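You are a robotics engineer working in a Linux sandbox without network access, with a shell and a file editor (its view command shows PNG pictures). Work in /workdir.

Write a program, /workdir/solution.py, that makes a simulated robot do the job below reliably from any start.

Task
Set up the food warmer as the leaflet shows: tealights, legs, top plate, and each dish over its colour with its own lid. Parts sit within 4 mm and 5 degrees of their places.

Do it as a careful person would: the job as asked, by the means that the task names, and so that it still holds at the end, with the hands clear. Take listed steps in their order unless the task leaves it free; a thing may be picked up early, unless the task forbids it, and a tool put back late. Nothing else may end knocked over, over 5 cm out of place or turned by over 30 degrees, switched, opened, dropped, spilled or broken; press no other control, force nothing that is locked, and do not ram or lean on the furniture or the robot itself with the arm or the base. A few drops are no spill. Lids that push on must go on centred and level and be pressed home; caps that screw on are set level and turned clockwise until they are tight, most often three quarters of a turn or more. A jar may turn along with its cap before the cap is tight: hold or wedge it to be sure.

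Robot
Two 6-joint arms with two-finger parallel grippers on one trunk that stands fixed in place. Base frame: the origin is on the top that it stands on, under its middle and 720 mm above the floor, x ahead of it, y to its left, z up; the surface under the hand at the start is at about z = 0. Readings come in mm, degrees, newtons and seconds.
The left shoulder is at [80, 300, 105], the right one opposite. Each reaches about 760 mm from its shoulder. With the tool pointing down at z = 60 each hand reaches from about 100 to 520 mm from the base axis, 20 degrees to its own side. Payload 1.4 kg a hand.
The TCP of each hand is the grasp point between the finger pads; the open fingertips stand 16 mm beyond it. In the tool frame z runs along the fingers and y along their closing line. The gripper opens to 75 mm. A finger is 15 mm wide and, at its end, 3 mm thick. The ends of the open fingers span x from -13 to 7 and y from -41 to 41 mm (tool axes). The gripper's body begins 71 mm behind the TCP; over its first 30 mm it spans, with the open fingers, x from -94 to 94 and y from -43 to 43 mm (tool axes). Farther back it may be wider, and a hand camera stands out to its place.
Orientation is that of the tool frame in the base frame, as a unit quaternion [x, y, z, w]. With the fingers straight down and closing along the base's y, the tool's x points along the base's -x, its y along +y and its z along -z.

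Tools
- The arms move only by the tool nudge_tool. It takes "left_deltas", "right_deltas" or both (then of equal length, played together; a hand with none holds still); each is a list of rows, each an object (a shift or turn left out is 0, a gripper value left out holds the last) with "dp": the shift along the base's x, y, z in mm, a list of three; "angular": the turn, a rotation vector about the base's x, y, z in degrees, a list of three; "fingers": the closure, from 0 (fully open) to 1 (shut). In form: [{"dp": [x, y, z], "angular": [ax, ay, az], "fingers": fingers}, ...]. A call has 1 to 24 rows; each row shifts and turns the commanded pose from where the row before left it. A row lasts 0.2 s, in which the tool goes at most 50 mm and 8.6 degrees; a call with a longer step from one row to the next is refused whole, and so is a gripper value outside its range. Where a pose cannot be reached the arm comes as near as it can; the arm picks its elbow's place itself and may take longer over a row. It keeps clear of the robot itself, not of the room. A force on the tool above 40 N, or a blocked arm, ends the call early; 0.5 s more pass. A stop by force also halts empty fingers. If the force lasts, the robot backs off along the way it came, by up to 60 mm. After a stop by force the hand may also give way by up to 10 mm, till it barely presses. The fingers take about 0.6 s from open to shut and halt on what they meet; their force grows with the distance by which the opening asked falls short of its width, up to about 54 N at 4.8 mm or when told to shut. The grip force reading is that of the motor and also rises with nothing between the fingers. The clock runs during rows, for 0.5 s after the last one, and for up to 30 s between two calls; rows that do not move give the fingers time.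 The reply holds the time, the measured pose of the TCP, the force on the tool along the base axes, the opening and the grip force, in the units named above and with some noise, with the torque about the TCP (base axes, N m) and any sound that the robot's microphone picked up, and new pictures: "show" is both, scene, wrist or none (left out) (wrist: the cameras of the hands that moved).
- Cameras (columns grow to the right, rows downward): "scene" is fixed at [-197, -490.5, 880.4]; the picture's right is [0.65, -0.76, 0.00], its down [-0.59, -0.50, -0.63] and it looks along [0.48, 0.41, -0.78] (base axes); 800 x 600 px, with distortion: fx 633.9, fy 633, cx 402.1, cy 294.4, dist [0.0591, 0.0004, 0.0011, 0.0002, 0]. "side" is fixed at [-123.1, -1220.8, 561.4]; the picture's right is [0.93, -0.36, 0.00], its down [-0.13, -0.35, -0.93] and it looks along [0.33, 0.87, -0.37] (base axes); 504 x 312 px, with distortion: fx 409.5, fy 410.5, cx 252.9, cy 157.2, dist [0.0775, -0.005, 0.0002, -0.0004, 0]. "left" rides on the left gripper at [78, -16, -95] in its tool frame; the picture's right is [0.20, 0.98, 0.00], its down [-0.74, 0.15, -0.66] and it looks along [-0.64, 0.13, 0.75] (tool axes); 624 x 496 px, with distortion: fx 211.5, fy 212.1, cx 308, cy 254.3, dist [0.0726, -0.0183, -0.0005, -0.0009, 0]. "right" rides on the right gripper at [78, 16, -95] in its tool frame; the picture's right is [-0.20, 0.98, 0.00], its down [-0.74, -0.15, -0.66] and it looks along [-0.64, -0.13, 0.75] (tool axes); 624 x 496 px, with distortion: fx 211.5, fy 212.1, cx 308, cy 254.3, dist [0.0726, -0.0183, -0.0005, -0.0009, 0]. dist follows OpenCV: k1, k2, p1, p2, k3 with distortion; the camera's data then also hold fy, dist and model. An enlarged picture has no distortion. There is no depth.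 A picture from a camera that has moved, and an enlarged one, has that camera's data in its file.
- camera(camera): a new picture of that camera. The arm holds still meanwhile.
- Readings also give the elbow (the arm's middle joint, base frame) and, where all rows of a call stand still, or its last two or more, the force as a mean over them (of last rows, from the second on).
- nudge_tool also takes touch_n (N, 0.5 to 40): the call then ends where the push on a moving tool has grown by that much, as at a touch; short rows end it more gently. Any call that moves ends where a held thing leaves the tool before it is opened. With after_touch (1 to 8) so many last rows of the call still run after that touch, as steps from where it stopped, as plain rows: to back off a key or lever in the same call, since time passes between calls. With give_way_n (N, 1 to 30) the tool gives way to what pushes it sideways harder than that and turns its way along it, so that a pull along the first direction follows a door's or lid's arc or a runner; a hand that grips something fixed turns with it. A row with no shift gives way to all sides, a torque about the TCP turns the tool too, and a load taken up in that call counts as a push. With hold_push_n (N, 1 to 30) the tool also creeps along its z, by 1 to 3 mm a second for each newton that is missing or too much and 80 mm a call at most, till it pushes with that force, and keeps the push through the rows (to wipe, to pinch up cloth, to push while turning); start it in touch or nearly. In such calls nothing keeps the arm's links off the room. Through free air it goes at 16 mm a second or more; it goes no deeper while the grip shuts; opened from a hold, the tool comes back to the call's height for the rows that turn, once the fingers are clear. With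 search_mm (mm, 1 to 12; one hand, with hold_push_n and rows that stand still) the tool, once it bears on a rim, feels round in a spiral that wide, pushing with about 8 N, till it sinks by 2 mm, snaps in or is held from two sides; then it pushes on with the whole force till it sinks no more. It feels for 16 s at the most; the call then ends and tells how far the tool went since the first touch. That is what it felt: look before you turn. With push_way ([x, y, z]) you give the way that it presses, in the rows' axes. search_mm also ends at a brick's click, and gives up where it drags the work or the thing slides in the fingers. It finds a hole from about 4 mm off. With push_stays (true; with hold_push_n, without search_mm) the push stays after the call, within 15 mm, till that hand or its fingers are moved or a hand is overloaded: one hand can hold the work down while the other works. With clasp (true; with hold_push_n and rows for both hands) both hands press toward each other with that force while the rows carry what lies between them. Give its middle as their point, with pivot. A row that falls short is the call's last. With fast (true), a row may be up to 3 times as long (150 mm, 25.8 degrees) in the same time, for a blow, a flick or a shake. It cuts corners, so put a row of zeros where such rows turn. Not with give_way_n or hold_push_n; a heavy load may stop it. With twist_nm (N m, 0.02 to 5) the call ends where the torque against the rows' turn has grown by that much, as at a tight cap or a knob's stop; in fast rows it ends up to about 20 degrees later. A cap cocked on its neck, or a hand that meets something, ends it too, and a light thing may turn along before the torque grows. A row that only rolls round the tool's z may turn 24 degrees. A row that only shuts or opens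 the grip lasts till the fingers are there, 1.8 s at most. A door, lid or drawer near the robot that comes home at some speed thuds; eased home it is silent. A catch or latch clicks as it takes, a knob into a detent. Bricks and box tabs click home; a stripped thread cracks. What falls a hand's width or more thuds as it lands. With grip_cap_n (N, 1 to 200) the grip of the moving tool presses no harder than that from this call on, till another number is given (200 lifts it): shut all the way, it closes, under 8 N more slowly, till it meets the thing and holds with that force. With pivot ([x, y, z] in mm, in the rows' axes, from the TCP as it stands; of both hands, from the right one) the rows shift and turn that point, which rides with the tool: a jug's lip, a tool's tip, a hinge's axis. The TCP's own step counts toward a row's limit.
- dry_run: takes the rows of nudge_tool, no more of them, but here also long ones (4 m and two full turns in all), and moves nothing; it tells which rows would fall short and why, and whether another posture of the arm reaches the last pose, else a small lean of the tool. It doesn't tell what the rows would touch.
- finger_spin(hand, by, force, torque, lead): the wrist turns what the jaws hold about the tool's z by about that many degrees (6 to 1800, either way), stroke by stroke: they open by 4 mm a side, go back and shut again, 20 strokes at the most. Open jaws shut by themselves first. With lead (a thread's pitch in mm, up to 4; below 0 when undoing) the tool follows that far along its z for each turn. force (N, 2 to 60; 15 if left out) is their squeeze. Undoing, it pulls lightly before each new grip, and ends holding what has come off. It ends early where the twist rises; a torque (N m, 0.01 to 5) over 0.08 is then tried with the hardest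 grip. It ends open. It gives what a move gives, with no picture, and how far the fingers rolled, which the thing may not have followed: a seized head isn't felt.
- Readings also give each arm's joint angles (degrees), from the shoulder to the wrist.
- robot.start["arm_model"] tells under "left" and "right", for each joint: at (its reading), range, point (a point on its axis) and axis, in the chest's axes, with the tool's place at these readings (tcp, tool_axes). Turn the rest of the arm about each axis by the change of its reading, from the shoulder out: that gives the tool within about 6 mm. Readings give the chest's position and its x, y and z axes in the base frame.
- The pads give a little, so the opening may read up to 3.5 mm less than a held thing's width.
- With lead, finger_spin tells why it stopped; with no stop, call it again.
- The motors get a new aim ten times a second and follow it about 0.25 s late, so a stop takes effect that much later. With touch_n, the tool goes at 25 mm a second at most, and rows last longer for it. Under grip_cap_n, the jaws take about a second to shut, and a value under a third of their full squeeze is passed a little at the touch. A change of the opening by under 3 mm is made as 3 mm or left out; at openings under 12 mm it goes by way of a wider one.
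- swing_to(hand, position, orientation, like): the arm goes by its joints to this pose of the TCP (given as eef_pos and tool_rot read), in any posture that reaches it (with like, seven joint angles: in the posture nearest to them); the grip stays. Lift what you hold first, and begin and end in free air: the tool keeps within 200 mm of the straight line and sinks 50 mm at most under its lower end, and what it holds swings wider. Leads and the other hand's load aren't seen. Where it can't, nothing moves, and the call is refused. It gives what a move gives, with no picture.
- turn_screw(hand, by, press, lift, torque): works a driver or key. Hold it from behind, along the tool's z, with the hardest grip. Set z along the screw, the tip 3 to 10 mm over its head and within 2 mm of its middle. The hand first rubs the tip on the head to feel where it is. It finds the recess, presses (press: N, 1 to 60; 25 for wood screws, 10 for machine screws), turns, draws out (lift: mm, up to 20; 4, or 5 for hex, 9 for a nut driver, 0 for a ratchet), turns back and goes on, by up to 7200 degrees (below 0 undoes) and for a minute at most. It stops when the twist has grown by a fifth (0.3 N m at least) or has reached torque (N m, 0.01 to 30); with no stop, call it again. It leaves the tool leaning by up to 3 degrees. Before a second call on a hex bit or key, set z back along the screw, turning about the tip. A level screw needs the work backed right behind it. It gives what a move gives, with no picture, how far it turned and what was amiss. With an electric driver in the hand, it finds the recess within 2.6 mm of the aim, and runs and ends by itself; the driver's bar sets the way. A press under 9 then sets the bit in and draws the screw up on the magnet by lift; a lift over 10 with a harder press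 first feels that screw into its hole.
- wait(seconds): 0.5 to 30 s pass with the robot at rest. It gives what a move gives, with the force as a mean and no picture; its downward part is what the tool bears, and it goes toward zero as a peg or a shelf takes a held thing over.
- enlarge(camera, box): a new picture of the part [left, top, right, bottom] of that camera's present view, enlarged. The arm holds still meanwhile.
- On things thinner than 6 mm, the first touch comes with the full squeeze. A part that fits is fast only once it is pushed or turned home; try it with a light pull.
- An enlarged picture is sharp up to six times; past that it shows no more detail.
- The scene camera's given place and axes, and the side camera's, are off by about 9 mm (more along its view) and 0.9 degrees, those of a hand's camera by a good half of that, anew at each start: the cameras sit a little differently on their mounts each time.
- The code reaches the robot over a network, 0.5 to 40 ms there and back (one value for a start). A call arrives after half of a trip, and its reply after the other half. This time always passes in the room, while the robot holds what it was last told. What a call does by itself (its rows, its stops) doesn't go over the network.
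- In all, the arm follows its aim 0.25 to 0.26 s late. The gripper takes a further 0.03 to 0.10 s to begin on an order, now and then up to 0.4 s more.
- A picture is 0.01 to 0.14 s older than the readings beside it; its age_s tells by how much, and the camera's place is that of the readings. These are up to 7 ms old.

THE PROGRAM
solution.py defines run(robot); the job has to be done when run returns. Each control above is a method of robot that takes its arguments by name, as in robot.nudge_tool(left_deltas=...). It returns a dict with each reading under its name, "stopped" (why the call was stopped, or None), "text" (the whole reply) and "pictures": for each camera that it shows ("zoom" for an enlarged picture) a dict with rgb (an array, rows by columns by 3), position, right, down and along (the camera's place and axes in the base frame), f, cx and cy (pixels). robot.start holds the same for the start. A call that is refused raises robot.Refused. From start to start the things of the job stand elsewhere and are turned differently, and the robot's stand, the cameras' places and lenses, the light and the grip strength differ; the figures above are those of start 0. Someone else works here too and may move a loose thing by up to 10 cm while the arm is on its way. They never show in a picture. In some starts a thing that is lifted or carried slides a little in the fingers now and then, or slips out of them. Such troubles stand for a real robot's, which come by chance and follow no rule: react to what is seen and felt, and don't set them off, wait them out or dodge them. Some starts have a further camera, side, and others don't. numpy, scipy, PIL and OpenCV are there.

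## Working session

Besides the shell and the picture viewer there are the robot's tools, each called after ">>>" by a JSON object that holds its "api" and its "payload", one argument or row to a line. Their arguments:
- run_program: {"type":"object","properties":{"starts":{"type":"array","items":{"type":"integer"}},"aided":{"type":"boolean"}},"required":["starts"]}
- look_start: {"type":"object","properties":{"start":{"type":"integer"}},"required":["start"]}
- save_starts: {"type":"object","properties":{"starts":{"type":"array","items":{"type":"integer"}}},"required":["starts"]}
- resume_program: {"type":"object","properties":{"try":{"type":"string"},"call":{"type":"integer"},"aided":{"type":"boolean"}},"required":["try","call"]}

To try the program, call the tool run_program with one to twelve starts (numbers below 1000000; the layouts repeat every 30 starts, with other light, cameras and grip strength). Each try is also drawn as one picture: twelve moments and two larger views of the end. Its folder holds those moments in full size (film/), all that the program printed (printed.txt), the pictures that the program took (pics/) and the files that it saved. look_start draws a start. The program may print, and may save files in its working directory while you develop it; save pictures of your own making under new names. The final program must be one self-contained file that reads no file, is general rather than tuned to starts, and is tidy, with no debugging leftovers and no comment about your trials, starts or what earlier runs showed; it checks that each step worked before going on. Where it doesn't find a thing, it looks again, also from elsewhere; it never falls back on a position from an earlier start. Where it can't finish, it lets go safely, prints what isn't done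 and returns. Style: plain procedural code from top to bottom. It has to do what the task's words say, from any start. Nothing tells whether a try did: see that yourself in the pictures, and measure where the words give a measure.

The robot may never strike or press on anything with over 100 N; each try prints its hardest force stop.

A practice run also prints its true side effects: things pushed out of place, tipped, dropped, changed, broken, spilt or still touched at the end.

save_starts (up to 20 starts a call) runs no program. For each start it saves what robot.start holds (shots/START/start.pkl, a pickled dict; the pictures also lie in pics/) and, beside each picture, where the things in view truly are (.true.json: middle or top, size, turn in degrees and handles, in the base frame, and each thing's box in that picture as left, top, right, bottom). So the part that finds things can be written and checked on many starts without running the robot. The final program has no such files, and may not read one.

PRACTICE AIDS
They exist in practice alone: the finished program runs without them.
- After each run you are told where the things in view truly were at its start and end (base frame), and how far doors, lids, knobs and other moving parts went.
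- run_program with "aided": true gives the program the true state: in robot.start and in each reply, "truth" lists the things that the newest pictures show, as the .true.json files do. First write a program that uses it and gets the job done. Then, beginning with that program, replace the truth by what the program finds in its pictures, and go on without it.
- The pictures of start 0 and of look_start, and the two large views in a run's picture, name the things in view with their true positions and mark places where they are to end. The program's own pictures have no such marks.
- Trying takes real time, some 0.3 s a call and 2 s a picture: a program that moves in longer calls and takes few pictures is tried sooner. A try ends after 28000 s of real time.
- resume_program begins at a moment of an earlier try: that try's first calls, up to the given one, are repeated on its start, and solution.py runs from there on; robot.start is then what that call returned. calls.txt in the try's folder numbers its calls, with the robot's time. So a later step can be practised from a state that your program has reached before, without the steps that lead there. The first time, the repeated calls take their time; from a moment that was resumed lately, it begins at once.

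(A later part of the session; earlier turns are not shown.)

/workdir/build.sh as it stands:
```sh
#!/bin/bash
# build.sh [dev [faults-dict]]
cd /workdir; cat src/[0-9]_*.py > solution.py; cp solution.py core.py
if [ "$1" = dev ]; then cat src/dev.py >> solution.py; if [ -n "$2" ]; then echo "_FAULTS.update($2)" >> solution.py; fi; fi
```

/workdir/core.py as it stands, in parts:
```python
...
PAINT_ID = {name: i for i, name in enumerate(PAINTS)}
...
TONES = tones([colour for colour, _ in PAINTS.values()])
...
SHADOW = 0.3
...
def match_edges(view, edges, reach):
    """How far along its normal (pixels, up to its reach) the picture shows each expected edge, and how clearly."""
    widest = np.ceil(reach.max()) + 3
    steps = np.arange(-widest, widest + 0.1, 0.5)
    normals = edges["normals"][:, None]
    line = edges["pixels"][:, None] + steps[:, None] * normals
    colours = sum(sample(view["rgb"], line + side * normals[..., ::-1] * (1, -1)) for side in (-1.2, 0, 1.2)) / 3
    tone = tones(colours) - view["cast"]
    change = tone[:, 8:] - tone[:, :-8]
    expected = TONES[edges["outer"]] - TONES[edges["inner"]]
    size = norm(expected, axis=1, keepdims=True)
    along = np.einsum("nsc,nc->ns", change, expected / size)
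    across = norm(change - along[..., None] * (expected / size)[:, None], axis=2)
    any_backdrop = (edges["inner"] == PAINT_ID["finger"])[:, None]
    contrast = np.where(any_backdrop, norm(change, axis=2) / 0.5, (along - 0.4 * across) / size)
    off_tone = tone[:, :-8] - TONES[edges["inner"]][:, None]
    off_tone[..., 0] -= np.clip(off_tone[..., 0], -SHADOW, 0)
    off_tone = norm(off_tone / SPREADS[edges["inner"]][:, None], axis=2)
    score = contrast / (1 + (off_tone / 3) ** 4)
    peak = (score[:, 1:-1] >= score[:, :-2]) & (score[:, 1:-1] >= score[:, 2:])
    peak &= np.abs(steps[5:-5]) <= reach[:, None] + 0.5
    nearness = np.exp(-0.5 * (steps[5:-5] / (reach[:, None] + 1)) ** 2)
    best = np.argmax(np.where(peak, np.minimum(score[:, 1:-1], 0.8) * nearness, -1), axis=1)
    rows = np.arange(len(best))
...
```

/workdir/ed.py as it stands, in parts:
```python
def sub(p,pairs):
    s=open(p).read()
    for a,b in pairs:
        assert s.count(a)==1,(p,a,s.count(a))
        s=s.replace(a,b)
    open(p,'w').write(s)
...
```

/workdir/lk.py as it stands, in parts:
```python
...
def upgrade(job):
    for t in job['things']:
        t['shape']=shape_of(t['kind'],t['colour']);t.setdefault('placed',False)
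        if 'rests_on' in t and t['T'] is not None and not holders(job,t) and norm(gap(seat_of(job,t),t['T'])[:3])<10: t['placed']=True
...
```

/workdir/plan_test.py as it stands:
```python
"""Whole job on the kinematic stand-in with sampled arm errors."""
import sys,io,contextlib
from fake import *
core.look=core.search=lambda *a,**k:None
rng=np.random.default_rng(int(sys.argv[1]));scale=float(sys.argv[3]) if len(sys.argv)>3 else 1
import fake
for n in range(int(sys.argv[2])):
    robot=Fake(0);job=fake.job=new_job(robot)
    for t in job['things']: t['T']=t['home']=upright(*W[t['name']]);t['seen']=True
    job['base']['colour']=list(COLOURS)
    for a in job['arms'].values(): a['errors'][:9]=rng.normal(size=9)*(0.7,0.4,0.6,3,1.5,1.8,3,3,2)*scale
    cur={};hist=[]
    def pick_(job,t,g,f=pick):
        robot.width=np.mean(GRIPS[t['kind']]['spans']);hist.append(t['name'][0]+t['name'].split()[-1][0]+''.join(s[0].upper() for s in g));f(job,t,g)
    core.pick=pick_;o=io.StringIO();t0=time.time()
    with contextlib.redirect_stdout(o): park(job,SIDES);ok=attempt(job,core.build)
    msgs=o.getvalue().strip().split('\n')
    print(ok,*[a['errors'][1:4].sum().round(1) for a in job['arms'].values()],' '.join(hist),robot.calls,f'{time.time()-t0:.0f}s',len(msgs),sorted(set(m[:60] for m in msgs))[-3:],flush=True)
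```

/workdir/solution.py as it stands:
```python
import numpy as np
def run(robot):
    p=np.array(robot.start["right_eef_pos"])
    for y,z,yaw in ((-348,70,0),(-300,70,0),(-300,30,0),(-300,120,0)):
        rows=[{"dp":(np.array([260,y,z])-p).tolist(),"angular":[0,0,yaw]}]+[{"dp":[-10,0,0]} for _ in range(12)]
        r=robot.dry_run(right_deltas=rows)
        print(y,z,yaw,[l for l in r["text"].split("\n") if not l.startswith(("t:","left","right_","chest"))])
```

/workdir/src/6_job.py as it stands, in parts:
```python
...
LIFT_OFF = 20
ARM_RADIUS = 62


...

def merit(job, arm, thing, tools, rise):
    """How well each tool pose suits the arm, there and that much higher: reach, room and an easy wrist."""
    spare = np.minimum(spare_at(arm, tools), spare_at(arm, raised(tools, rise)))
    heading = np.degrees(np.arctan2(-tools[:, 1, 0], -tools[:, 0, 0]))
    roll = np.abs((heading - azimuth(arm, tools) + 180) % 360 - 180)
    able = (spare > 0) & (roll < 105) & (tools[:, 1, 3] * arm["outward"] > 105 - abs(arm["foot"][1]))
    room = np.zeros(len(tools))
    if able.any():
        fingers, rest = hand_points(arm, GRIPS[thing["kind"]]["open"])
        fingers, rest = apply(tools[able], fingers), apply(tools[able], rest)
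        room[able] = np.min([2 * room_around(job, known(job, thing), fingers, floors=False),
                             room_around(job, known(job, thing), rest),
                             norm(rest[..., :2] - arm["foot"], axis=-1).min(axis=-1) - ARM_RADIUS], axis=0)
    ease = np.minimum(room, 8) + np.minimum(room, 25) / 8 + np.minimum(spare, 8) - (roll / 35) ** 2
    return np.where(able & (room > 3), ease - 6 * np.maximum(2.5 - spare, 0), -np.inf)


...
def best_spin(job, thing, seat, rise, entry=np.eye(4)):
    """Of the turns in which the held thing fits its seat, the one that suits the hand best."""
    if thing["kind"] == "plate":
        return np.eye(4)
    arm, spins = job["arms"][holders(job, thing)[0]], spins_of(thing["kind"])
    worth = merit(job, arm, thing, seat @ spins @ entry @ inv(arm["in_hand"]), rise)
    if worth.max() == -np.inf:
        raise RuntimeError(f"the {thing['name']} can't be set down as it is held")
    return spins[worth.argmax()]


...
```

```bash
cd /workdir; cat ed.py par.sh; ./build.sh; sed -i "s/t\['shape'\]=shape_of(t\['kind'\],t\['colour'\]);t.setdefault('placed',False)/t['shape']=shape_of(t['kind'],t['colour']);t.setdefault('placed',False);t.setdefault('alarms',0);t.setdefault('failed_grips',[])/" lk.py; time python3 lk.py tealight held '017_*' '018_start20' '016_start1?' | tail -30
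```

```text
def sub(p,pairs):
    s=open(p).read()
    for a,b in pairs:
        assert s.count(a)==1,(p,a,s.count(a))
        s=s.replace(a,b)
    open(p,'w').write(s)
def cut(p,a,b,new):
    s=open(p).read();i=s.index(a);j=s.index(b,i) if b else len(s);open(p,'w').write(s[:i]+new+s[j:])
#!/bin/bash
# par.sh script args : runs over two halves of the recorded runs
export OMP_NUM_THREADS=1 OPENBLAS_NUM_THREADS=1
A=${A:-"016_start1 016_start4 016_start5 016_start6 014_start0 015_start2"}; B=${B:-"016_start7 016_start8 016_start10 016_start11 016_start13 015_start3"}
set -f; python3 "$@" $A > tmp/a.txt 2>&1 & python3 "$@" $B > tmp/b.txt 2>&1; wait; cat tmp/a.txt tmp/b.txt
017_start14 34 tealight 3 [ 1.   1.6 -0.2  0.3] False 
017_start14 38 tealight 3 [-1.7  0.4  4.5 -2.6] True Traceback (most recent call last):
  File "/workdir/lk.py", line 47, in <module>
    before=dict(t);msg,_=do(job,sides,wanted,loose,files);e=error(job,t,np.array(tr[t['name']]));E.append(e)
                         ~~^^^^^^^^^^^^^^^^^^^^^^^^^^^^^^
  File "/workdir/lk.py", line 28, in do
    upgrade(job);pics={s:load_pic(f) for s,f in files.items()}
    ~~~~~~~^^^^^
  File "/workdir/lk.py", line 20, in upgrade
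    if 'rests_on' in t and t['T'] is not None and not holders(job,t) and norm(gap(seat_of(job,t),t['T'])[:3])<10: t['placed']=True
                                                                                  ~~~~~~~^^^^^^^
  File "/workdir/core.py", line 1460, in seat_of
    pull = (apply(job["base"]["T"], (0, thing["along"], 0)) - seat[:3, 3]) * (1, 1, 0)
                                        ~~~~~^^^^^^^^^
KeyError: 'along'

real	0m10.812s
user	0m19.272s
sys	0m0.483s
```

```bash
cd /workdir; python3 - <<'E'
from ed import *
sub('lk.py',[("        if 'rests_on' in t and t['T']","        t.setdefault('along',t['offset'][1] if 'offset' in t and t['kind']!='lid' else t['rests_on'][0]['offset'][1] if t['kind']=='lid' and 'rests_on' in t else 0)\n        if 'rests_on' in t and t['T']")])
E
A="016_start1 016_start4 016_start5 016_start6 016_start7 017_start14 017_start15 018_start19" B="016_start8 016_start10 016_start11 016_start13 017_start16 017_start17 018_start20" ./par.sh lk.py tealight held
```

```text
016_start1 35 tealight 2 [-0.5  0.9 -1.6  0.3] False 
016_start5 36 tealight 3 [-1.1  1.5 -0.7  0.5] False 
017_start14 34 tealight 3 [ 1.   1.6 -0.2  0.3] False 
017_start14 38 tealight 3 [-1.7  0.4  4.5 -2.6] True 
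018_start19 35 tealight 3 [-0.6  0.3  0.2  0.3] False 
106 mean [ 0.4  0.1 -0.1  0.5] sd [0.78, 0.73, 0.96, 0.95] 19s
016_start13 38 tealight 3 [ 0.5 -0.4 -0.4  0.4] False 
90 mean [ 0.5 -0.  -0.1  0.6] sd [0.81, 0.64, 0.77, 0.81] 16s
```

```bash
cd /workdir; python3 - <<'E'
from ed import *
sub('src/2_vision.py',[('''    expected = TONES[edges["outer"]] - TONES[edges["inner"]]
    size = norm(expected, axis=1, keepdims=True)
    along = np.einsum("nsc,nc->ns", change, expected / size)
    across = norm(change - along[..., None] * (expected / size)[:, None], axis=2)
    any_backdrop = (edges["inner"] == PAINT_ID["finger"])[:, None]
    contrast = np.where(any_backdrop, norm(change, axis=2) / 0.5, (along - 0.4 * across) / size)
''','''    contrast = norm(change, axis=2) / 0.5 * (edges["inner"] == PAINT_ID["finger"])[:, None]
    for shade in (0, SHADOW):
        expected = TONES[edges["outer"]] - TONES[edges["inner"]]
        expected[edges["inner"] == PAINT_ID["wax"], 0] += shade
        size = norm(expected, axis=1, keepdims=True)
        along = np.einsum("nsc,nc->ns", change, expected / size)
        across = norm(change - along[..., None] * (expected / size)[:, None], axis=2)
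        contrast = np.maximum(contrast, (along - 0.4 * across) / np.maximum(size, 0.2))
''')])
E
cp core.py tmp/core_old.py; ./build.sh; export A="016_start1 016_start4 016_start5 016_start6 016_start7 017_start14 017_start15 018_start19" B="016_start8 016_start10 016_start11 016_start13 017_start16 017_start17 018_start20"; for m in held loose pick; do echo $m; ./par.sh lk.py tealight $m; done; cp tmp/core_old.py core.py; echo OLD; for m in loose pick; do echo $m; ./par.sh lk.py tealight $m; done; ./build.sh
```

```text
held
017_start14 38 tealight 3 [-1.8  0.6  4.3 -2. ] True 
106 mean [ 0.4  0.1 -0.1  0.5] sd [0.75, 0.7, 0.94, 0.96] 16s
90 mean [ 0.5  0.  -0.2  0.6] sd [0.78, 0.62, 0.8, 0.75] 14s
loose
017_start14 61 tealight 3 [-64.  -24.6  -0.    1.8] False the tealight 3 isn't where it was
017_start14 224 tealight 1 [-1.7  3.4  3.   0.5] True 
43 mean [-1.6 -0.5  0.2  0.9] sd [9.64, 3.84, 0.87, 0.85] 9s
017_start16 166 tealight 2 [ 1.6  1.2  0.7 -3.5] True 
35 mean [ 0.1  0.2 -0.   0.7] sd [0.57, 0.5, 0.49, 1.26] 6s
pick
39 mean [ 0.2  0.2  0.1 -0. ] sd [0.39, 0.4, 0.37, 0.25] 5s
017_start17 54 tealight 3 [-59.2  -5.3  -0.    0. ] False the tealight 3 isn't where it was
37 mean [-1.2  0.   0.1  0. ] sd [9.67, 0.98, 0.33, 0.4] 4s
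OLD
loose
017_start14 61 tealight 3 [-64.  -24.6  -0.    1.8] False the tealight 3 isn't where it was
017_start14 224 tealight 1 [-1.7  3.4  3.   0.5] True 
43 mean [-1.6 -0.5  0.2  0.9] sd [9.64, 3.84, 0.86, 0.85] 8s
017_start16 166 tealight 2 [ 1.6  1.2  0.7 -3.5] True 
35 mean [ 0.1  0.2 -0.   0.7] sd [0.58, 0.5, 0.49, 1.26] 6s
pick
39 mean [ 0.2  0.2  0.1 -0. ] sd [0.41, 0.41, 0.37, 0.25] 5s
017_start17 54 tealight 3 [-59.2  -5.3  -0.    0. ] False the tealight 3 isn't where it was
37 mean [-1.2  0.1  0.1  0. ] sd [9.67, 0.98, 0.33, 0.4] 5s
```

```bash
cd /workdir; python3 - <<'E'
from ed import *
sub('src/6_job.py',[('''ARM_RADIUS = 62
''','''# The heights at which an arm's own column narrows, and its radius below and above them.
COLUMN = (135, 150), (62, 42)
'''),
('''                             norm(rest[..., :2] - arm["foot"], axis=-1).min(axis=-1) - ARM_RADIUS], axis=0)''',
'''                             (norm(rest[..., :2] - arm["foot"], axis=-1) - np.interp(rest[..., 2], *COLUMN)).min(axis=-1)
                             ], axis=0)'''),
('def merit(job, arm, thing, tools, rise):','def merit(job, arm, thing, tools, rise, margin=0):'),
('able = (spare > 0) & (roll < 105)','able = (spare > -margin / 2) & (roll < 105 + margin)'),
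('able & (room > 3), ease','able & (room > 3 - margin), ease'),
('inv(arm["in_hand"]), rise)\n','inv(arm["in_hand"]), rise, margin=3)\n')])
E
./build.sh dev; python3 plan_test.py 1 3 | tail -5
```

```text
True -3.4 -1.9 t1L t1R t2L t2R t3L l1L l1R l2L l2R ppLR rdR ydL ydR gdL gdR rlR ylR glR 393 34s 1 ['']
True -0.9 6.6 t1L t1R t2L t2R t3L l1L l1R l2L ppLR rdR ydL ydR gdL gdR rlR ylR glR 370 28s 1 ['']
True -0.2 1.5 t1L t1R t2L t2R t3L l1L l1R l2L ppLR rdR ydL ydR gdL gdR rlR ylR glR 370 25s 1 ['']
```

>>> {"api": "run_program", "payload": {
  "starts": [16,17,18,19,20,21,22,23,24,25,26,27],
  "aided": true
}}

```text
start 16: the program ran to its end; ended at 974 s after 637 calls; force stops 0; side effects: none; picture: runs/020_start16/film.png
truly, at the start (base frame, mm): warmer leg middle [441.0, 215.0, 53.0], turned 0.0 degrees; warmer leg middle [441.0, 338.0, 53.0], turned 0.0 degrees; top plate middle [406.0, -190.0, 40.0], turned -90.0 degrees; tealight middle [473.0, 40.0, 16.0], turned -90.0 degrees; red dish middle [221.0, 185.0, 27.0], turned -90.0 degrees; red dish lid middle [331.0, -450.0, 29.0], turned -90.0 degrees; tealight middle [473.0, 112.0, 16.0], turned -90.0 degrees; yellow dish middle [346.0, 205.0, 27.0], turned -90.0 degrees; yellow dish lid middle [445.0, -450.0, 29.0], turned -90.0 degrees; tealight middle [371.0, 325.0, 16.0], turned -90.0 degrees; green dish middle [271.0, 315.0, 27.0], turned -90.0 degrees; green dish lid middle [217.0, -450.0, 29.0], turned -90.0 degrees; warmer base middle [241.0, -190.0, 21.0], turned -90.0 degrees; warmer parts board middle [331.0, -60.0, 10.0], turned -90.0 degrees; blue drying cloth middle [602.0, -497.0, 22.0], its own corners [[544.0, -388.0, 1.0], [603.0, -503.0, 1.0], [513.0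, -625.0, 13.0], [666.0, -511.0, 1.0]], 18% lying open; food warmer leaflet middle [603.0, -37.0, 133.0], turned -90.0 degrees
truly, at the end (base frame, mm): warmer leg middle [241.0, -348.0, 66.0], turned -90.0 degrees; warmer leg middle [241.0, -32.0, 66.0], turned -90.0 degrees; top plate middle [241.0, -190.0, 117.0], turned -90.0 degrees; tealight middle [241.0, -287.0, 30.0], turned 133.0 degrees; red dish middle [240.0, -91.0, 86.0], turned -69.0 degrees; red dish lid middle [241.0, -92.0, 119.0], turned -30.0 degrees; tealight middle [242.0, -190.0, 30.0], turned -62.0 degrees; yellow dish middle [241.0, -191.0, 86.0], turned -114.0 degrees; yellow dish lid middle [242.0, -190.0, 119.0], turned 6.0 degrees; tealight middle [241.0, -92.0, 30.0], turned 107.0 degrees; green dish middle [241.0, -289.0, 86.0], turned -156.0 degrees; green dish lid middle [241.0, -289.0, 119.0], turned -59.0 degrees; warmer base middle [241.0, -190.0, 21.0], turned -90.0 degrees; warmer parts board middle [331.0, -60.0, 10.0], turned -90.0 degrees; blue drying cloth middle [602.0, -497.0, 22.0], its own corners [[544.0, -388.0, 1.0], [603.0, -503.0, 1.0], [513.0, -625.0, 13.0], [666.0, -511.0, 1.0]], 18% lying open
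The food warmer is set up.

start 17: the program ran to its end; ended at 1076 s after 685 calls; force stops 0; side effects: none; picture: runs/020_start17/film.png
truly, at the start (base frame, mm): warmer leg middle [441.0, 215.0, 53.0], turned 0.0 degrees; warmer leg middle [441.0, 338.0, 53.0], turned 0.0 degrees; top plate middle [406.0, -190.0, 40.0], turned -90.0 degrees; tealight middle [473.0, 40.0, 16.0], turned -90.0 degrees; red dish middle [221.0, 185.0, 27.0], turned -90.0 degrees; red dish lid middle [331.0, -450.0, 29.0], turned -90.0 degrees; tealight middle [473.0, 112.0, 16.0], turned -90.0 degrees; yellow dish middle [346.0, 205.0, 27.0], turned -90.0 degrees; yellow dish lid middle [445.0, -450.0, 29.0], turned -90.0 degrees; tealight middle [371.0, 325.0, 16.0], turned -90.0 degrees; green dish middle [271.0, 315.0, 27.0], turned -90.0 degrees; green dish lid middle [217.0, -450.0, 29.0], turned -90.0 degrees; warmer base middle [241.0, -190.0, 21.0], turned -90.0 degrees; warmer parts board middle [331.0, -60.0, 10.0], turned -90.0 degrees; blue drying cloth middle [602.0, -497.0, 22.0], its own corners [[544.0, -388.0, 1.0], [603.0, -503.0, 1.0], [513.0, -625.0, 13.0], [666.0, -511.0, 1.0]], 18% lying open; food warmer leaflet middle [599.0, -60.0, 133.0], turned -90.0 degrees
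truly, at the end (base frame, mm): warmer leg middle [242.0, -348.0, 66.0], turned -90.0 degrees; warmer leg middle [242.0, -32.0, 66.0], turned -90.0 degrees; top plate middle [241.0, -190.0, 117.0], turned -90.0 degrees; tealight middle [241.0, -288.0, 30.0], turned 134.0 degrees; red dish middle [242.0, -93.0, 86.0], turned -83.0 degrees; red dish lid middle [242.0, -94.0, 119.0], turned -29.0 degrees; tealight middle [241.0, -190.0, 30.0], turned -108.0 degrees; yellow dish middle [240.0, -190.0, 86.0], turned -108.0 degrees; yellow dish lid middle [241.0, -190.0, 119.0], turned -59.0 degrees; tealight middle [241.0, -92.0, 30.0], turned 109.0 degrees; green dish middle [242.0, -289.0, 86.0], turned -131.0 degrees; green dish lid middle [241.0, -289.0, 119.0], turned -48.0 degrees; warmer base middle [241.0, -190.0, 21.0], turned -90.0 degrees; warmer parts board middle [331.0, -60.0, 10.0], turned -90.0 degrees; blue drying cloth middle [602.0, -497.0, 22.0], its own corners [[544.0, -388.0, 1.0], [603.0, -503.0, 1.0], [513.0, -625.0, 13.0], [666.0, -511.0, 1.0]], 18% lying open
Setback: the red dish slipped out of the right hand.
Setback: the green lid slipped out of the right hand.
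The food warmer is set up.

start 18: the program ran to its end; ended at 984 s after 646 calls; force stops 0; side effects: none; picture: runs/020_start18/film.png
truly, at the start (base frame, mm): warmer leg middle [441.0, 215.0, 53.0], turned 0.0 degrees; warmer leg middle [441.0, 338.0, 53.0], turned 0.0 degrees; top plate middle [406.0, -190.0, 40.0], turned -90.0 degrees; tealight middle [473.0, 40.0, 16.0], turned -90.0 degrees; red dish middle [221.0, 185.0, 27.0], turned -90.0 degrees; red dish lid middle [331.0, -450.0, 29.0], turned -90.0 degrees; tealight middle [473.0, 112.0, 16.0], turned -90.0 degrees; yellow dish middle [346.0, 205.0, 27.0], turned -90.0 degrees; yellow dish lid middle [445.0, -450.0, 29.0], turned -90.0 degrees; tealight middle [371.0, 325.0, 16.0], turned -90.0 degrees; green dish middle [271.0, 315.0, 27.0], turned -90.0 degrees; green dish lid middle [217.0, -450.0, 29.0], turned -90.0 degrees; warmer base middle [241.0, -190.0, 21.0], turned -90.0 degrees; food warmer leaflet middle [609.0, -124.0, 133.0], turned -90.0 degrees; warmer parts board middle [331.0, -60.0, 10.0], turned -90.0 degrees; blue drying cloth middle [602.0, -497.0, 22.0], its own corners [[544.0, -388.0, 1.0], [603.0, -503.0, 1.0], [513.0, -625.0, 13.0], [666.0, -511.0, 1.0]], 18% lying open
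truly, at the end (base frame, mm): warmer leg middle [241.0, -348.0, 66.0], turned -90.0 degrees; warmer leg middle [241.0, -32.0, 66.0], turned -90.0 degrees; top plate middle [241.0, -189.0, 117.0], turned -90.0 degrees; tealight middle [241.0, -288.0, 30.0], turned -173.0 degrees; red dish middle [242.0, -92.0, 86.0], turned -51.0 degrees; red dish lid middle [242.0, -92.0, 119.0], turned -30.0 degrees; tealight middle [241.0, -190.0, 30.0], turned -89.0 degrees; yellow dish middle [240.0, -191.0, 86.0], turned -139.0 degrees; yellow dish lid middle [241.0, -190.0, 119.0], turned 18.0 degrees; tealight middle [241.0, -92.0, 30.0], turned 114.0 degrees; green dish middle [240.0, -288.0, 86.0], turned -151.0 degrees; green dish lid middle [241.0, -289.0, 119.0], turned -55.0 degrees; warmer base middle [241.0, -190.0, 21.0], turned -90.0 degrees; blue drying cloth middle [602.0, -497.0, 22.0], its own corners [[544.0, -388.0, 1.0], [603.0, -503.0, 1.0], [513.0, -625.0, 13.0], [666.0, -511.0, 1.0]], 18% lying open; warmer parts board middle [331.0, -60.0, 10.0], turned -90.0 degrees
The food warmer is set up.

start 19: the program ran to its end; ended at 937 s after 604 calls; force stops 0; side effects: none; picture: runs/020_start19/film.png
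truly, at the start (base frame, mm): warmer leg middle [441.0, 215.0, 53.0], turned 0.0 degrees; warmer leg middle [441.0, 338.0, 53.0], turned 0.0 degrees; top plate middle [406.0, -190.0, 40.0], turned -90.0 degrees; tealight middle [473.0, 40.0, 16.0], turned -90.0 degrees; red dish middle [221.0, 185.0, 27.0], turned -90.0 degrees; red dish lid middle [331.0, -450.0, 29.0], turned -90.0 degrees; tealight middle [473.0, 112.0, 16.0], turned -90.0 degrees; yellow dish middle [346.0, 205.0, 27.0], turned -90.0 degrees; yellow dish lid middle [445.0, -450.0, 29.0], turned -90.0 degrees; tealight middle [371.0, 325.0, 16.0], turned -90.0 degrees; green dish middle [271.0, 315.0, 27.0], turned -90.0 degrees; green dish lid middle [217.0, -450.0, 29.0], turned -90.0 degrees; warmer base middle [241.0, -190.0, 21.0], turned -90.0 degrees; warmer parts board middle [331.0, -60.0, 10.0], turned -90.0 degrees; blue drying cloth middle [602.0, -497.0, 22.0], its own corners [[544.0, -388.0, 1.0], [603.0, -503.0, 1.0], [513.0, -625.0, 13.0], [666.0, -511.0, 1.0]], 18% lying open; food warmer leaflet middle [599.0, -60.0, 133.0], turned -90.0 degrees
truly, at the end (base frame, mm): warmer leg middle [240.0, -349.0, 66.0], turned -90.0 degrees; warmer leg middle [241.0, -32.0, 66.0], turned -90.0 degrees; top plate middle [240.0, -190.0, 117.0], turned -90.0 degrees; tealight middle [242.0, -288.0, 30.0], turned -168.0 degrees; red dish middle [241.0, -91.0, 86.0], turned -69.0 degrees; red dish lid middle [241.0, -91.0, 119.0], turned -30.0 degrees; tealight middle [241.0, -190.0, 30.0], turned -76.0 degrees; yellow dish middle [240.0, -191.0, 86.0], turned -115.0 degrees; yellow dish lid middle [240.0, -190.0, 119.0], turned 12.0 degrees; tealight middle [241.0, -92.0, 30.0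], turned 108.0 degrees; green dish middle [240.0, -289.0, 86.0], turned -138.0 degrees; green dish lid middle [240.0, -288.0, 119.0], turned -47.0 degrees; warmer base middle [241.0, -190.0, 21.0], turned -90.0 degrees; blue drying cloth middle [602.0, -497.0, 22.0], its own corners [[544.0, -388.0, 1.0], [603.0, -503.0, 1.0], [513.0, -625.0, 13.0], [666.0, -511.0, 1.0]], 18% lying open; warmer parts board middle [331.0, -60.0, 10.0], turned -90.0 degrees
The food warmer is set up.

start 20: the program ran to its end; ended at 943 s after 612 calls; force stops 0; side effects: none; picture: runs/020_start20/film.png
truly, at the start (base frame, mm): warmer leg middle [441.0, 215.0, 53.0], turned 0.0 degrees; warmer leg middle [441.0, 338.0, 53.0], turned 0.0 degrees; top plate middle [406.0, -190.0, 40.0], turned -90.0 degrees; tealight middle [473.0, 40.0, 16.0], turned -90.0 degrees; red dish middle [221.0, 185.0, 27.0], turned -90.0 degrees; red dish lid middle [331.0, -450.0, 29.0], turned -90.0 degrees; tealight middle [473.0, 112.0, 16.0], turned -90.0 degrees; yellow dish middle [346.0, 205.0, 27.0], turned -90.0 degrees; yellow dish lid middle [445.0, -450.0, 29.0], turned -90.0 degrees; tealight middle [371.0, 325.0, 16.0], turned -90.0 degrees; green dish middle [271.0, 315.0, 27.0], turned -90.0 degrees; green dish lid middle [217.0, -450.0, 29.0], turned -90.0 degrees; warmer base middle [241.0, -190.0, 21.0], turned -90.0 degrees; warmer parts board middle [331.0, -60.0, 10.0], turned -90.0 degrees; blue drying cloth middle [602.0, -497.0, 22.0], its own corners [[544.0, -388.0, 1.0], [603.0, -503.0, 1.0], [513.0, -625.0, 13.0], [666.0, -511.0, 1.0]], 18% lying open; food warmer leaflet middle [599.0, -60.0, 133.0], turned -90.0 degrees
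truly, at the end (base frame, mm): warmer leg middle [240.0, -348.0, 66.0], turned -90.0 degrees; warmer leg middle [241.0, -32.0, 66.0], turned -90.0 degrees; top plate middle [240.0, -190.0, 117.0], turned -90.0 degrees; tealight middle [241.0, -288.0, 30.0], turned 121.0 degrees; red dish middle [240.0, -94.0, 86.0], turned -133.0 degrees; red dish lid middle [241.0, -92.0, 119.0], turned -35.0 degrees; tealight middle [241.0, -191.0, 30.0], turned -59.0 degrees; yellow dish middle [238.0, -191.0, 86.0], turned -122.0 degrees; yellow dish lid middle [241.0, -191.0, 119.0], turned 6.0 degrees; tealight middle [240.0, -92.0, 30.0], turned 107.0 degrees; green dish middle [239.0, -289.0, 86.0], turned -134.0 degrees; green dish lid middle [239.0, -289.0, 119.0], turned -65.0 degrees; warmer base middle [241.0, -190.0, 21.0], turned -90.0 degrees; warmer parts board middle [331.0, -60.0, 10.0], turned -90.0 degrees; blue drying cloth middle [602.0, -497.0, 22.0], its own corners [[544.0, -388.0, 1.0], [603.0, -503.0, 1.0], [513.0, -625.0, 13.0], [666.0, -511.0, 1.0]], 18% lying open
The food warmer is set up.

start 21: the program ran to its end; ended at 1049 s after 656 calls; force stops 0; side effects: none; picture: runs/020_start21/film.png
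truly, at the start (base frame, mm): warmer leg middle [441.0, 215.0, 53.0], turned 0.0 degrees; warmer leg middle [441.0, 338.0, 53.0], turned 0.0 degrees; top plate middle [406.0, -190.0, 40.0], turned -90.0 degrees; tealight middle [473.0, 40.0, 16.0], turned -90.0 degrees; red dish middle [221.0, 185.0, 27.0], turned -90.0 degrees; red dish lid middle [331.0, -450.0, 29.0], turned -90.0 degrees; tealight middle [473.0, 112.0, 16.0], turned -90.0 degrees; yellow dish middle [346.0, 205.0, 27.0], turned -90.0 degrees; yellow dish lid middle [445.0, -450.0, 29.0], turned -90.0 degrees; tealight middle [371.0, 325.0, 16.0], turned -90.0 degrees; green dish middle [271.0, 315.0, 27.0], turned -90.0 degrees; green dish lid middle [217.0, -450.0, 29.0], turned -90.0 degrees; warmer base middle [241.0, -190.0, 21.0], turned -90.0 degrees; warmer parts board middle [331.0, -60.0, 10.0], turned -90.0 degrees; blue drying cloth middle [602.0, -497.0, 22.0], its own corners [[544.0, -388.0, 1.0], [603.0, -503.0, 1.0], [513.0, -625.0, 13.0], [666.0, -511.0, 1.0]], 18% lying open; food warmer leaflet middle [599.0, -60.0, 133.0], turned -90.0 degrees
truly, at the end (base frame, mm): warmer leg middle [241.0, -348.0, 66.0], turned -90.0 degrees; warmer leg middle [241.0, -32.0, 66.0], turned 90.0 degrees; top plate middle [241.0, -190.0, 117.0], turned -90.0 degrees; tealight middle [241.0, -288.0, 30.0], turned 126.0 degrees; red dish middle [241.0, -91.0, 86.0], turned -71.0 degrees; red dish lid middle [242.0, -92.0, 119.0], turned -30.0 degrees; tealight middle [241.0, -190.0, 30.0], turned -45.0 degrees; yellow dish middle [241.0, -191.0, 86.0], turned -111.0 degrees; yellow dish lid middle [242.0, -189.0, 119.0], turned 11.0 degrees; tealight middle [240.0, -92.0, 30.0],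 turned 113.0 degrees; green dish middle [239.0, -290.0, 86.0], turned -163.0 degrees; green dish lid middle [239.0, -289.0, 119.0], turned -42.0 degrees; warmer base middle [241.0, -190.0, 21.0], turned -90.0 degrees; warmer parts board middle [331.0, -60.0, 10.0], turned -90.0 degrees; blue drying cloth middle [602.0, -497.0, 22.0], its own corners [[544.0, -388.0, 1.0], [603.0, -503.0, 1.0], [513.0, -625.0, 13.0], [666.0, -511.0, 1.0]], 18% lying open
The food warmer is set up.

start 22: the program ran to its end; ended at 1030 s after 657 calls; force stops 0; side effects: none; picture: runs/020_start22/film.png
truly, at the start (base frame, mm): warmer leg middle [441.0, 215.0, 53.0], turned 0.0 degrees; warmer leg middle [441.0, 338.0, 53.0], turned 0.0 degrees; top plate middle [406.0, -190.0, 40.0], turned -90.0 degrees; tealight middle [473.0, 40.0, 16.0], turned -90.0 degrees; red dish middle [221.0, 185.0, 27.0], turned -90.0 degrees; red dish lid middle [331.0, -450.0, 29.0], turned -90.0 degrees; tealight middle [473.0, 112.0, 16.0], turned -90.0 degrees; yellow dish middle [346.0, 205.0, 27.0], turned -90.0 degrees; yellow dish lid middle [445.0, -450.0, 29.0], turned -90.0 degrees; tealight middle [371.0, 325.0, 16.0], turned -90.0 degrees; green dish middle [271.0, 315.0, 27.0], turned -90.0 degrees; green dish lid middle [217.0, -450.0, 29.0], turned -90.0 degrees; warmer base middle [241.0, -190.0, 21.0], turned -90.0 degrees; food warmer leaflet middle [599.0, -115.0, 133.0], turned -90.0 degrees; warmer parts board middle [331.0, -60.0, 10.0], turned -90.0 degrees; blue drying cloth middle [602.0, -497.0, 22.0], its own corners [[544.0, -388.0, 1.0], [603.0, -503.0, 1.0], [513.0, -625.0, 13.0], [666.0, -511.0, 1.0]], 18% lying open
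truly, at the end (base frame, mm): warmer leg middle [241.0, -348.0, 66.0], turned -90.0 degrees; warmer leg middle [241.0, -33.0, 66.0], turned 90.0 degrees; top plate middle [241.0, -191.0, 117.0], turned -90.0 degrees; tealight middle [241.0, -288.0, 30.0], turned 126.0 degrees; red dish middle [239.0, -92.0, 86.0], turned -64.0 degrees; red dish lid middle [239.0, -93.0, 119.0], turned -30.0 degrees; tealight middle [241.0, -190.0, 30.0], turned -85.0 degrees; yellow dish middle [240.0, -190.0, 86.0], turned -121.0 degrees; yellow dish lid middle [240.0, -191.0, 119.0], turned 11.0 degrees; tealight middle [240.0, -92.0, 30.0], turned 112.0 degrees; green dish middle [239.0, -290.0, 86.0], turned -146.0 degrees; green dish lid middle [240.0, -290.0, 119.0], turned -49.0 degrees; warmer base middle [241.0, -190.0, 21.0], turned -90.0 degrees; warmer parts board middle [331.0, -60.0, 10.0], turned -90.0 degrees; blue drying cloth middle [602.0, -497.0, 22.0], its own corners [[544.0, -388.0, 1.0], [603.0, -503.0, 1.0], [513.0, -625.0, 13.0], [666.0, -511.0, 1.0]], 18% lying open
The food warmer is set up.

start 23: the program ran to its end; ended at 950 s after 626 calls; force stops 0; side effects: none; picture: runs/020_start23/film.png
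truly, at the start (base frame, mm): warmer leg middle [441.0, 215.0, 53.0], turned 0.0 degrees; warmer leg middle [441.0, 338.0, 53.0], turned 0.0 degrees; top plate middle [406.0, -190.0, 40.0], turned -90.0 degrees; tealight middle [473.0, 40.0, 16.0], turned -90.0 degrees; red dish middle [221.0, 185.0, 27.0], turned -90.0 degrees; red dish lid middle [331.0, -450.0, 29.0], turned -90.0 degrees; tealight middle [473.0, 112.0, 16.0], turned -90.0 degrees; yellow dish middle [346.0, 205.0, 27.0], turned -90.0 degrees; yellow dish lid middle [445.0, -450.0, 29.0], turned -90.0 degrees; tealight middle [371.0, 325.0, 16.0], turned -90.0 degrees; green dish middle [271.0, 315.0, 27.0], turned -90.0 degrees; green dish lid middle [217.0, -450.0, 29.0], turned -90.0 degrees; warmer base middle [241.0, -190.0, 21.0], turned -90.0 degrees; warmer parts board middle [331.0, -60.0, 10.0], turned -90.0 degrees; blue drying cloth middle [602.0, -497.0, 22.0], its own corners [[544.0, -388.0, 1.0], [603.0, -503.0, 1.0], [513.0, -625.0, 13.0], [666.0, -511.0, 1.0]], 18% lying open; food warmer leaflet middle [599.0, -60.0, 133.0], turned -90.0 degrees
truly, at the end (base frame, mm): warmer leg middle [241.0, -348.0, 66.0], turned -90.0 degrees; warmer leg middle [242.0, -32.0, 66.0], turned -90.0 degrees; top plate middle [241.0, -190.0, 117.0], turned -90.0 degrees; tealight middle [241.0, -288.0, 30.0], turned -156.0 degrees; red dish middle [242.0, -91.0, 86.0], turned -173.0 degrees; red dish lid middle [241.0, -92.0, 119.0], turned -35.0 degrees; tealight middle [241.0, -190.0, 30.0], turned -107.0 degrees; yellow dish middle [240.0, -190.0, 86.0], turned -120.0 degrees; yellow dish lid middle [242.0, -189.0, 119.0], turned -58.0 degrees; tealight middle [242.0, -92.0, 30.0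], turned 109.0 degrees; green dish middle [239.0, -289.0, 86.0], turned -158.0 degrees; green dish lid middle [240.0, -290.0, 119.0], turned -53.0 degrees; warmer base middle [241.0, -190.0, 21.0], turned -90.0 degrees; warmer parts board middle [331.0, -60.0, 10.0], turned -90.0 degrees; blue drying cloth middle [602.0, -497.0, 22.0], its own corners [[544.0, -388.0, 1.0], [603.0, -503.0, 1.0], [513.0, -625.0, 13.0], [666.0, -511.0, 1.0]], 18% lying open
The food warmer is set up.

start 24: the program ran to its end; ended at 962 s after 628 calls; force stops 0; side effects: none; picture: runs/020_start24/film.png
truly, at the start (base frame, mm): warmer leg middle [441.0, 215.0, 53.0], turned 0.0 degrees; warmer leg middle [441.0, 338.0, 53.0], turned 0.0 degrees; top plate middle [406.0, -190.0, 40.0], turned -90.0 degrees; tealight middle [473.0, 40.0, 16.0], turned -90.0 degrees; red dish middle [221.0, 185.0, 27.0], turned -90.0 degrees; red dish lid middle [331.0, -450.0, 29.0], turned -90.0 degrees; tealight middle [473.0, 112.0, 16.0], turned -90.0 degrees; yellow dish middle [346.0, 205.0, 27.0], turned -90.0 degrees; yellow dish lid middle [445.0, -450.0, 29.0], turned -90.0 degrees; tealight middle [371.0, 325.0, 16.0], turned -90.0 degrees; green dish middle [271.0, 315.0, 27.0], turned -90.0 degrees; green dish lid middle [217.0, -450.0, 29.0], turned -90.0 degrees; warmer base middle [241.0, -190.0, 21.0], turned -90.0 degrees; warmer parts board middle [331.0, -60.0, 10.0], turned -90.0 degrees; blue drying cloth middle [602.0, -497.0, 22.0], its own corners [[544.0, -388.0, 1.0], [603.0, -503.0, 1.0], [513.0, -625.0, 13.0], [666.0, -511.0, 1.0]], 18% lying open; food warmer leaflet middle [607.0, -61.0, 133.0], turned -90.0 degrees
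truly, at the end (base frame, mm): warmer leg middle [241.0, -348.0, 66.0], turned -90.0 degrees; warmer leg middle [241.0, -32.0, 66.0], turned -90.0 degrees; top plate middle [241.0, -190.0, 117.0], turned -90.0 degrees; tealight middle [241.0, -288.0, 30.0], turned -161.0 degrees; red dish middle [239.0, -94.0, 86.0], turned -159.0 degrees; red dish lid middle [239.0, -93.0, 119.0], turned -36.0 degrees; tealight middle [241.0, -191.0, 30.0], turned -90.0 degrees; yellow dish middle [240.0, -191.0, 86.0], turned -111.0 degrees; yellow dish lid middle [241.0, -191.0, 119.0], turned 13.0 degrees; tealight middle [241.0, -92.0, 30.0], turned 114.0 degrees; green dish middle [240.0, -288.0, 86.0], turned -131.0 degrees; green dish lid middle [241.0, -288.0, 119.0], turned -47.0 degrees; warmer base middle [241.0, -190.0, 21.0], turned -90.0 degrees; blue drying cloth middle [602.0, -497.0, 22.0], its own corners [[544.0, -388.0, 1.0], [603.0, -503.0, 1.0], [513.0, -625.0, 13.0], [666.0, -511.0, 1.0]], 18% lying open; warmer parts board middle [331.0, -60.0, 10.0], turned -90.0 degrees
The food warmer is set up.

start 25: the program ran to its end; ended at 1389 s after 1008 calls; force stops 0; side effects: none; picture: runs/020_start25/film.png
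truly, at the start (base frame, mm): warmer leg middle [441.0, 215.0, 53.0], turned 0.0 degrees; warmer leg middle [441.0, 338.0, 53.0], turned 0.0 degrees; top plate middle [406.0, -190.0, 40.0], turned -90.0 degrees; tealight middle [473.0, 40.0, 16.0], turned -90.0 degrees; red dish middle [221.0, 185.0, 27.0], turned -90.0 degrees; red dish lid middle [331.0, -450.0, 29.0], turned -90.0 degrees; tealight middle [473.0, 112.0, 16.0], turned -90.0 degrees; yellow dish middle [346.0, 205.0, 27.0], turned -90.0 degrees; yellow dish lid middle [445.0, -450.0, 29.0], turned -90.0 degrees; tealight middle [371.0, 325.0, 16.0], turned -90.0 degrees; green dish middle [271.0, 315.0, 27.0], turned -90.0 degrees; green dish lid middle [217.0, -450.0, 29.0], turned -90.0 degrees; warmer base middle [241.0, -190.0, 21.0], turned -90.0 degrees; warmer parts board middle [331.0, -60.0, 10.0], turned -90.0 degrees; blue drying cloth middle [602.0, -497.0, 22.0], its own corners [[544.0, -388.0, 1.0], [603.0, -503.0, 1.0], [513.0, -625.0, 13.0], [666.0, -511.0, 1.0]], 18% lying open; food warmer leaflet middle [599.0, -60.0, 133.0], turned -90.0 degrees
truly, at the end (base frame, mm): warmer leg middle [242.0, -348.0, 66.0], turned -90.0 degrees; warmer leg middle [241.0, -32.0, 66.0], turned -90.0 degrees; top plate middle [241.0, -189.0, 117.0], turned -90.0 degrees; tealight middle [241.0, -288.0, 30.0], turned 126.0 degrees; red dish middle [241.0, -91.0, 86.0], turned -166.0 degrees; red dish lid middle [240.0, -92.0, 119.0], turned -29.0 degrees; tealight middle [241.0, -190.0, 30.0], turned -53.0 degrees; yellow dish middle [239.0, -191.0, 86.0], turned -124.0 degrees; yellow dish lid middle [241.0, -190.0, 119.0], turned -59.0 degrees; tealight middle [240.0, -92.0, 30.0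], turned 108.0 degrees; green dish middle [240.0, -289.0, 86.0], turned -151.0 degrees; green dish lid middle [240.0, -288.0, 119.0], turned -54.0 degrees; warmer base middle [241.0, -190.0, 21.0], turned -90.0 degrees; warmer parts board middle [331.0, -60.0, 10.0], turned -90.0 degrees; blue drying cloth middle [602.0, -497.0, 22.0], its own corners [[544.0, -388.0, 1.0], [603.0, -503.0, 1.0], [513.0, -625.0, 13.0], [666.0, -511.0, 1.0]], 18% lying open
Setback: something is in the hand's way.
Setback: the leg 1 won't go in.
Setback: the leg 1 won't go in.
Setback: the leg 1 won't go in.
Setback: the leg 1 won't go in.
Setback: something is in the hand's way.
Setback: something is in the hand's way.
Setback: something is in the hand's way.
Setback: something is in the hand's way.
Setback: something is in the hand's way.
The food warmer is set up.

start 26: the program ran to its end; ended at 969 s after 627 calls; force stops 0; side effects: none; picture: runs/020_start26/film.png
truly, at the start (base frame, mm): warmer leg middle [441.0, 215.0, 53.0], turned 0.0 degrees; warmer leg middle [441.0, 338.0, 53.0], turned 0.0 degrees; top plate middle [406.0, -190.0, 40.0], turned -90.0 degrees; tealight middle [473.0, 40.0, 16.0], turned -90.0 degrees; red dish middle [221.0, 185.0, 27.0], turned -90.0 degrees; red dish lid middle [331.0, -450.0, 29.0], turned -90.0 degrees; tealight middle [473.0, 112.0, 16.0], turned -90.0 degrees; yellow dish middle [346.0, 205.0, 27.0], turned -90.0 degrees; yellow dish lid middle [445.0, -450.0, 29.0], turned -90.0 degrees; tealight middle [371.0, 325.0, 16.0], turned -90.0 degrees; green dish middle [271.0, 315.0, 27.0], turned -90.0 degrees; green dish lid middle [217.0, -450.0, 29.0], turned -90.0 degrees; warmer base middle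 [241.0, -190.0, 21.0], turned -90.0 degrees; warmer parts board middle [331.0, -60.0, 10.0], turned -90.0 degrees; blue drying cloth middle [602.0, -497.0, 22.0], its own corners [[544.0, -388.0, 1.0], [603.0, -503.0, 1.0], [513.0, -625.0, 13.0], [666.0, -511.0, 1.0]], 18% lying open; food warmer leaflet middle [599.0, -60.0, 133.0], turned -90.0 degrees
truly, at the end (base frame, mm): warmer leg middle [240.0, -348.0, 66.0], turned -90.0 degrees; warmer leg middle [241.0, -32.0, 66.0], turned -90.0 degrees; top plate middle [240.0, -190.0, 117.0], turned -90.0 degrees; tealight middle [241.0, -288.0, 30.0], turned -170.0 degrees; red dish middle [239.0, -94.0, 86.0], turned -159.0 degrees; red dish lid middle [240.0, -93.0, 119.0], turned -30.0 degrees; tealight middle [241.0, -190.0, 30.0], turned -98.0 degrees; yellow dish middle [240.0, -191.0, 86.0], turned -128.0 degrees; yellow dish lid middle [240.0, -190.0, 119.0], turned 12.0 degrees; tealight middle [240.0, -92.0, 30.0], turned 112.0 degrees; green dish middle [239.0, -289.0, 86.0], turned -132.0 degrees; green dish lid middle [240.0, -289.0, 119.0], turned -55.0 degrees; warmer base middle [241.0, -190.0, 21.0], turned -90.0 degrees; blue drying cloth middle [602.0, -497.0, 22.0], its own corners [[544.0, -388.0, 1.0], [603.0, -503.0, 1.0], [513.0, -625.0, 13.0], [666.0, -511.0, 1.0]], 18% lying open; warmer parts board middle [331.0, -60.0, 10.0], turned -90.0 degrees
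The food warmer is set up.

start 27: the program ran to its end; ended at 970 s after 644 calls; force stops 0; side effects: none; picture: runs/020_start27/film.png
truly, at the start (base frame, mm): warmer leg middle [441.0, 215.0, 53.0], turned 0.0 degrees; warmer leg middle [441.0, 338.0, 53.0], turned 0.0 degrees; top plate middle [406.0, -190.0, 40.0], turned -90.0 degrees; tealight middle [473.0, 40.0, 16.0], turned -90.0 degrees; red dish middle [221.0, 185.0, 27.0], turned -90.0 degrees; red dish lid middle [331.0, -450.0, 29.0], turned -90.0 degrees; tealight middle [473.0, 112.0, 16.0], turned -90.0 degrees; yellow dish middle [346.0, 205.0, 27.0], turned -90.0 degrees; yellow dish lid middle [445.0, -450.0, 29.0], turned -90.0 degrees; tealight middle [371.0, 325.0, 16.0], turned -90.0 degrees; green dish middle [271.0, 315.0, 27.0], turned -90.0 degrees; green dish lid middle [217.0, -450.0, 29.0], turned -90.0 degrees; warmer base middle [241.0, -190.0, 21.0], turned -90.0 degrees; warmer parts board middle [331.0, -60.0, 10.0], turned -90.0 degrees; blue drying cloth middle [602.0, -497.0, 22.0], its own corners [[544.0, -388.0, 1.0], [603.0, -503.0, 1.0], [513.0, -625.0, 13.0], [666.0, -511.0, 1.0]], 18% lying open; food warmer leaflet middle [599.0, -60.0, 133.0], turned -90.0 degrees
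truly, at the end (base frame, mm): warmer leg middle [241.0, -348.0, 66.0], turned -90.0 degrees; warmer leg middle [241.0, -32.0, 66.0], turned -90.0 degrees; top plate middle [241.0, -190.0, 117.0], turned -90.0 degrees; tealight middle [241.0, -288.0, 30.0], turned 127.0 degrees; red dish middle [241.0, -91.0, 86.0], turned -72.0 degrees; red dish lid middle [241.0, -91.0, 119.0], turned -36.0 degrees; tealight middle [241.0, -190.0, 30.0], turned -78.0 degrees; yellow dish middle [239.0, -192.0, 86.0], turned -110.0 degrees; yellow dish lid middle [241.0, -192.0, 119.0], turned 11.0 degrees; tealight middle [241.0, -91.0, 30.0], turned 113.0 degrees; green dish middle [239.0, -290.0, 86.0], turned -167.0 degrees; green dish lid middle [240.0, -290.0, 119.0], turned -49.0 degrees; warmer base middle [241.0, -190.0, 21.0], turned -90.0 degrees; warmer parts board middle [331.0, -60.0, 10.0], turned -90.0 degrees; blue drying cloth middle [602.0, -497.0, 22.0], its own corners [[544.0, -388.0, 1.0], [603.0, -503.0, 1.0], [513.0, -625.0, 13.0], [666.0, -511.0, 1.0]], 18% lying open
The food warmer is set up.
```

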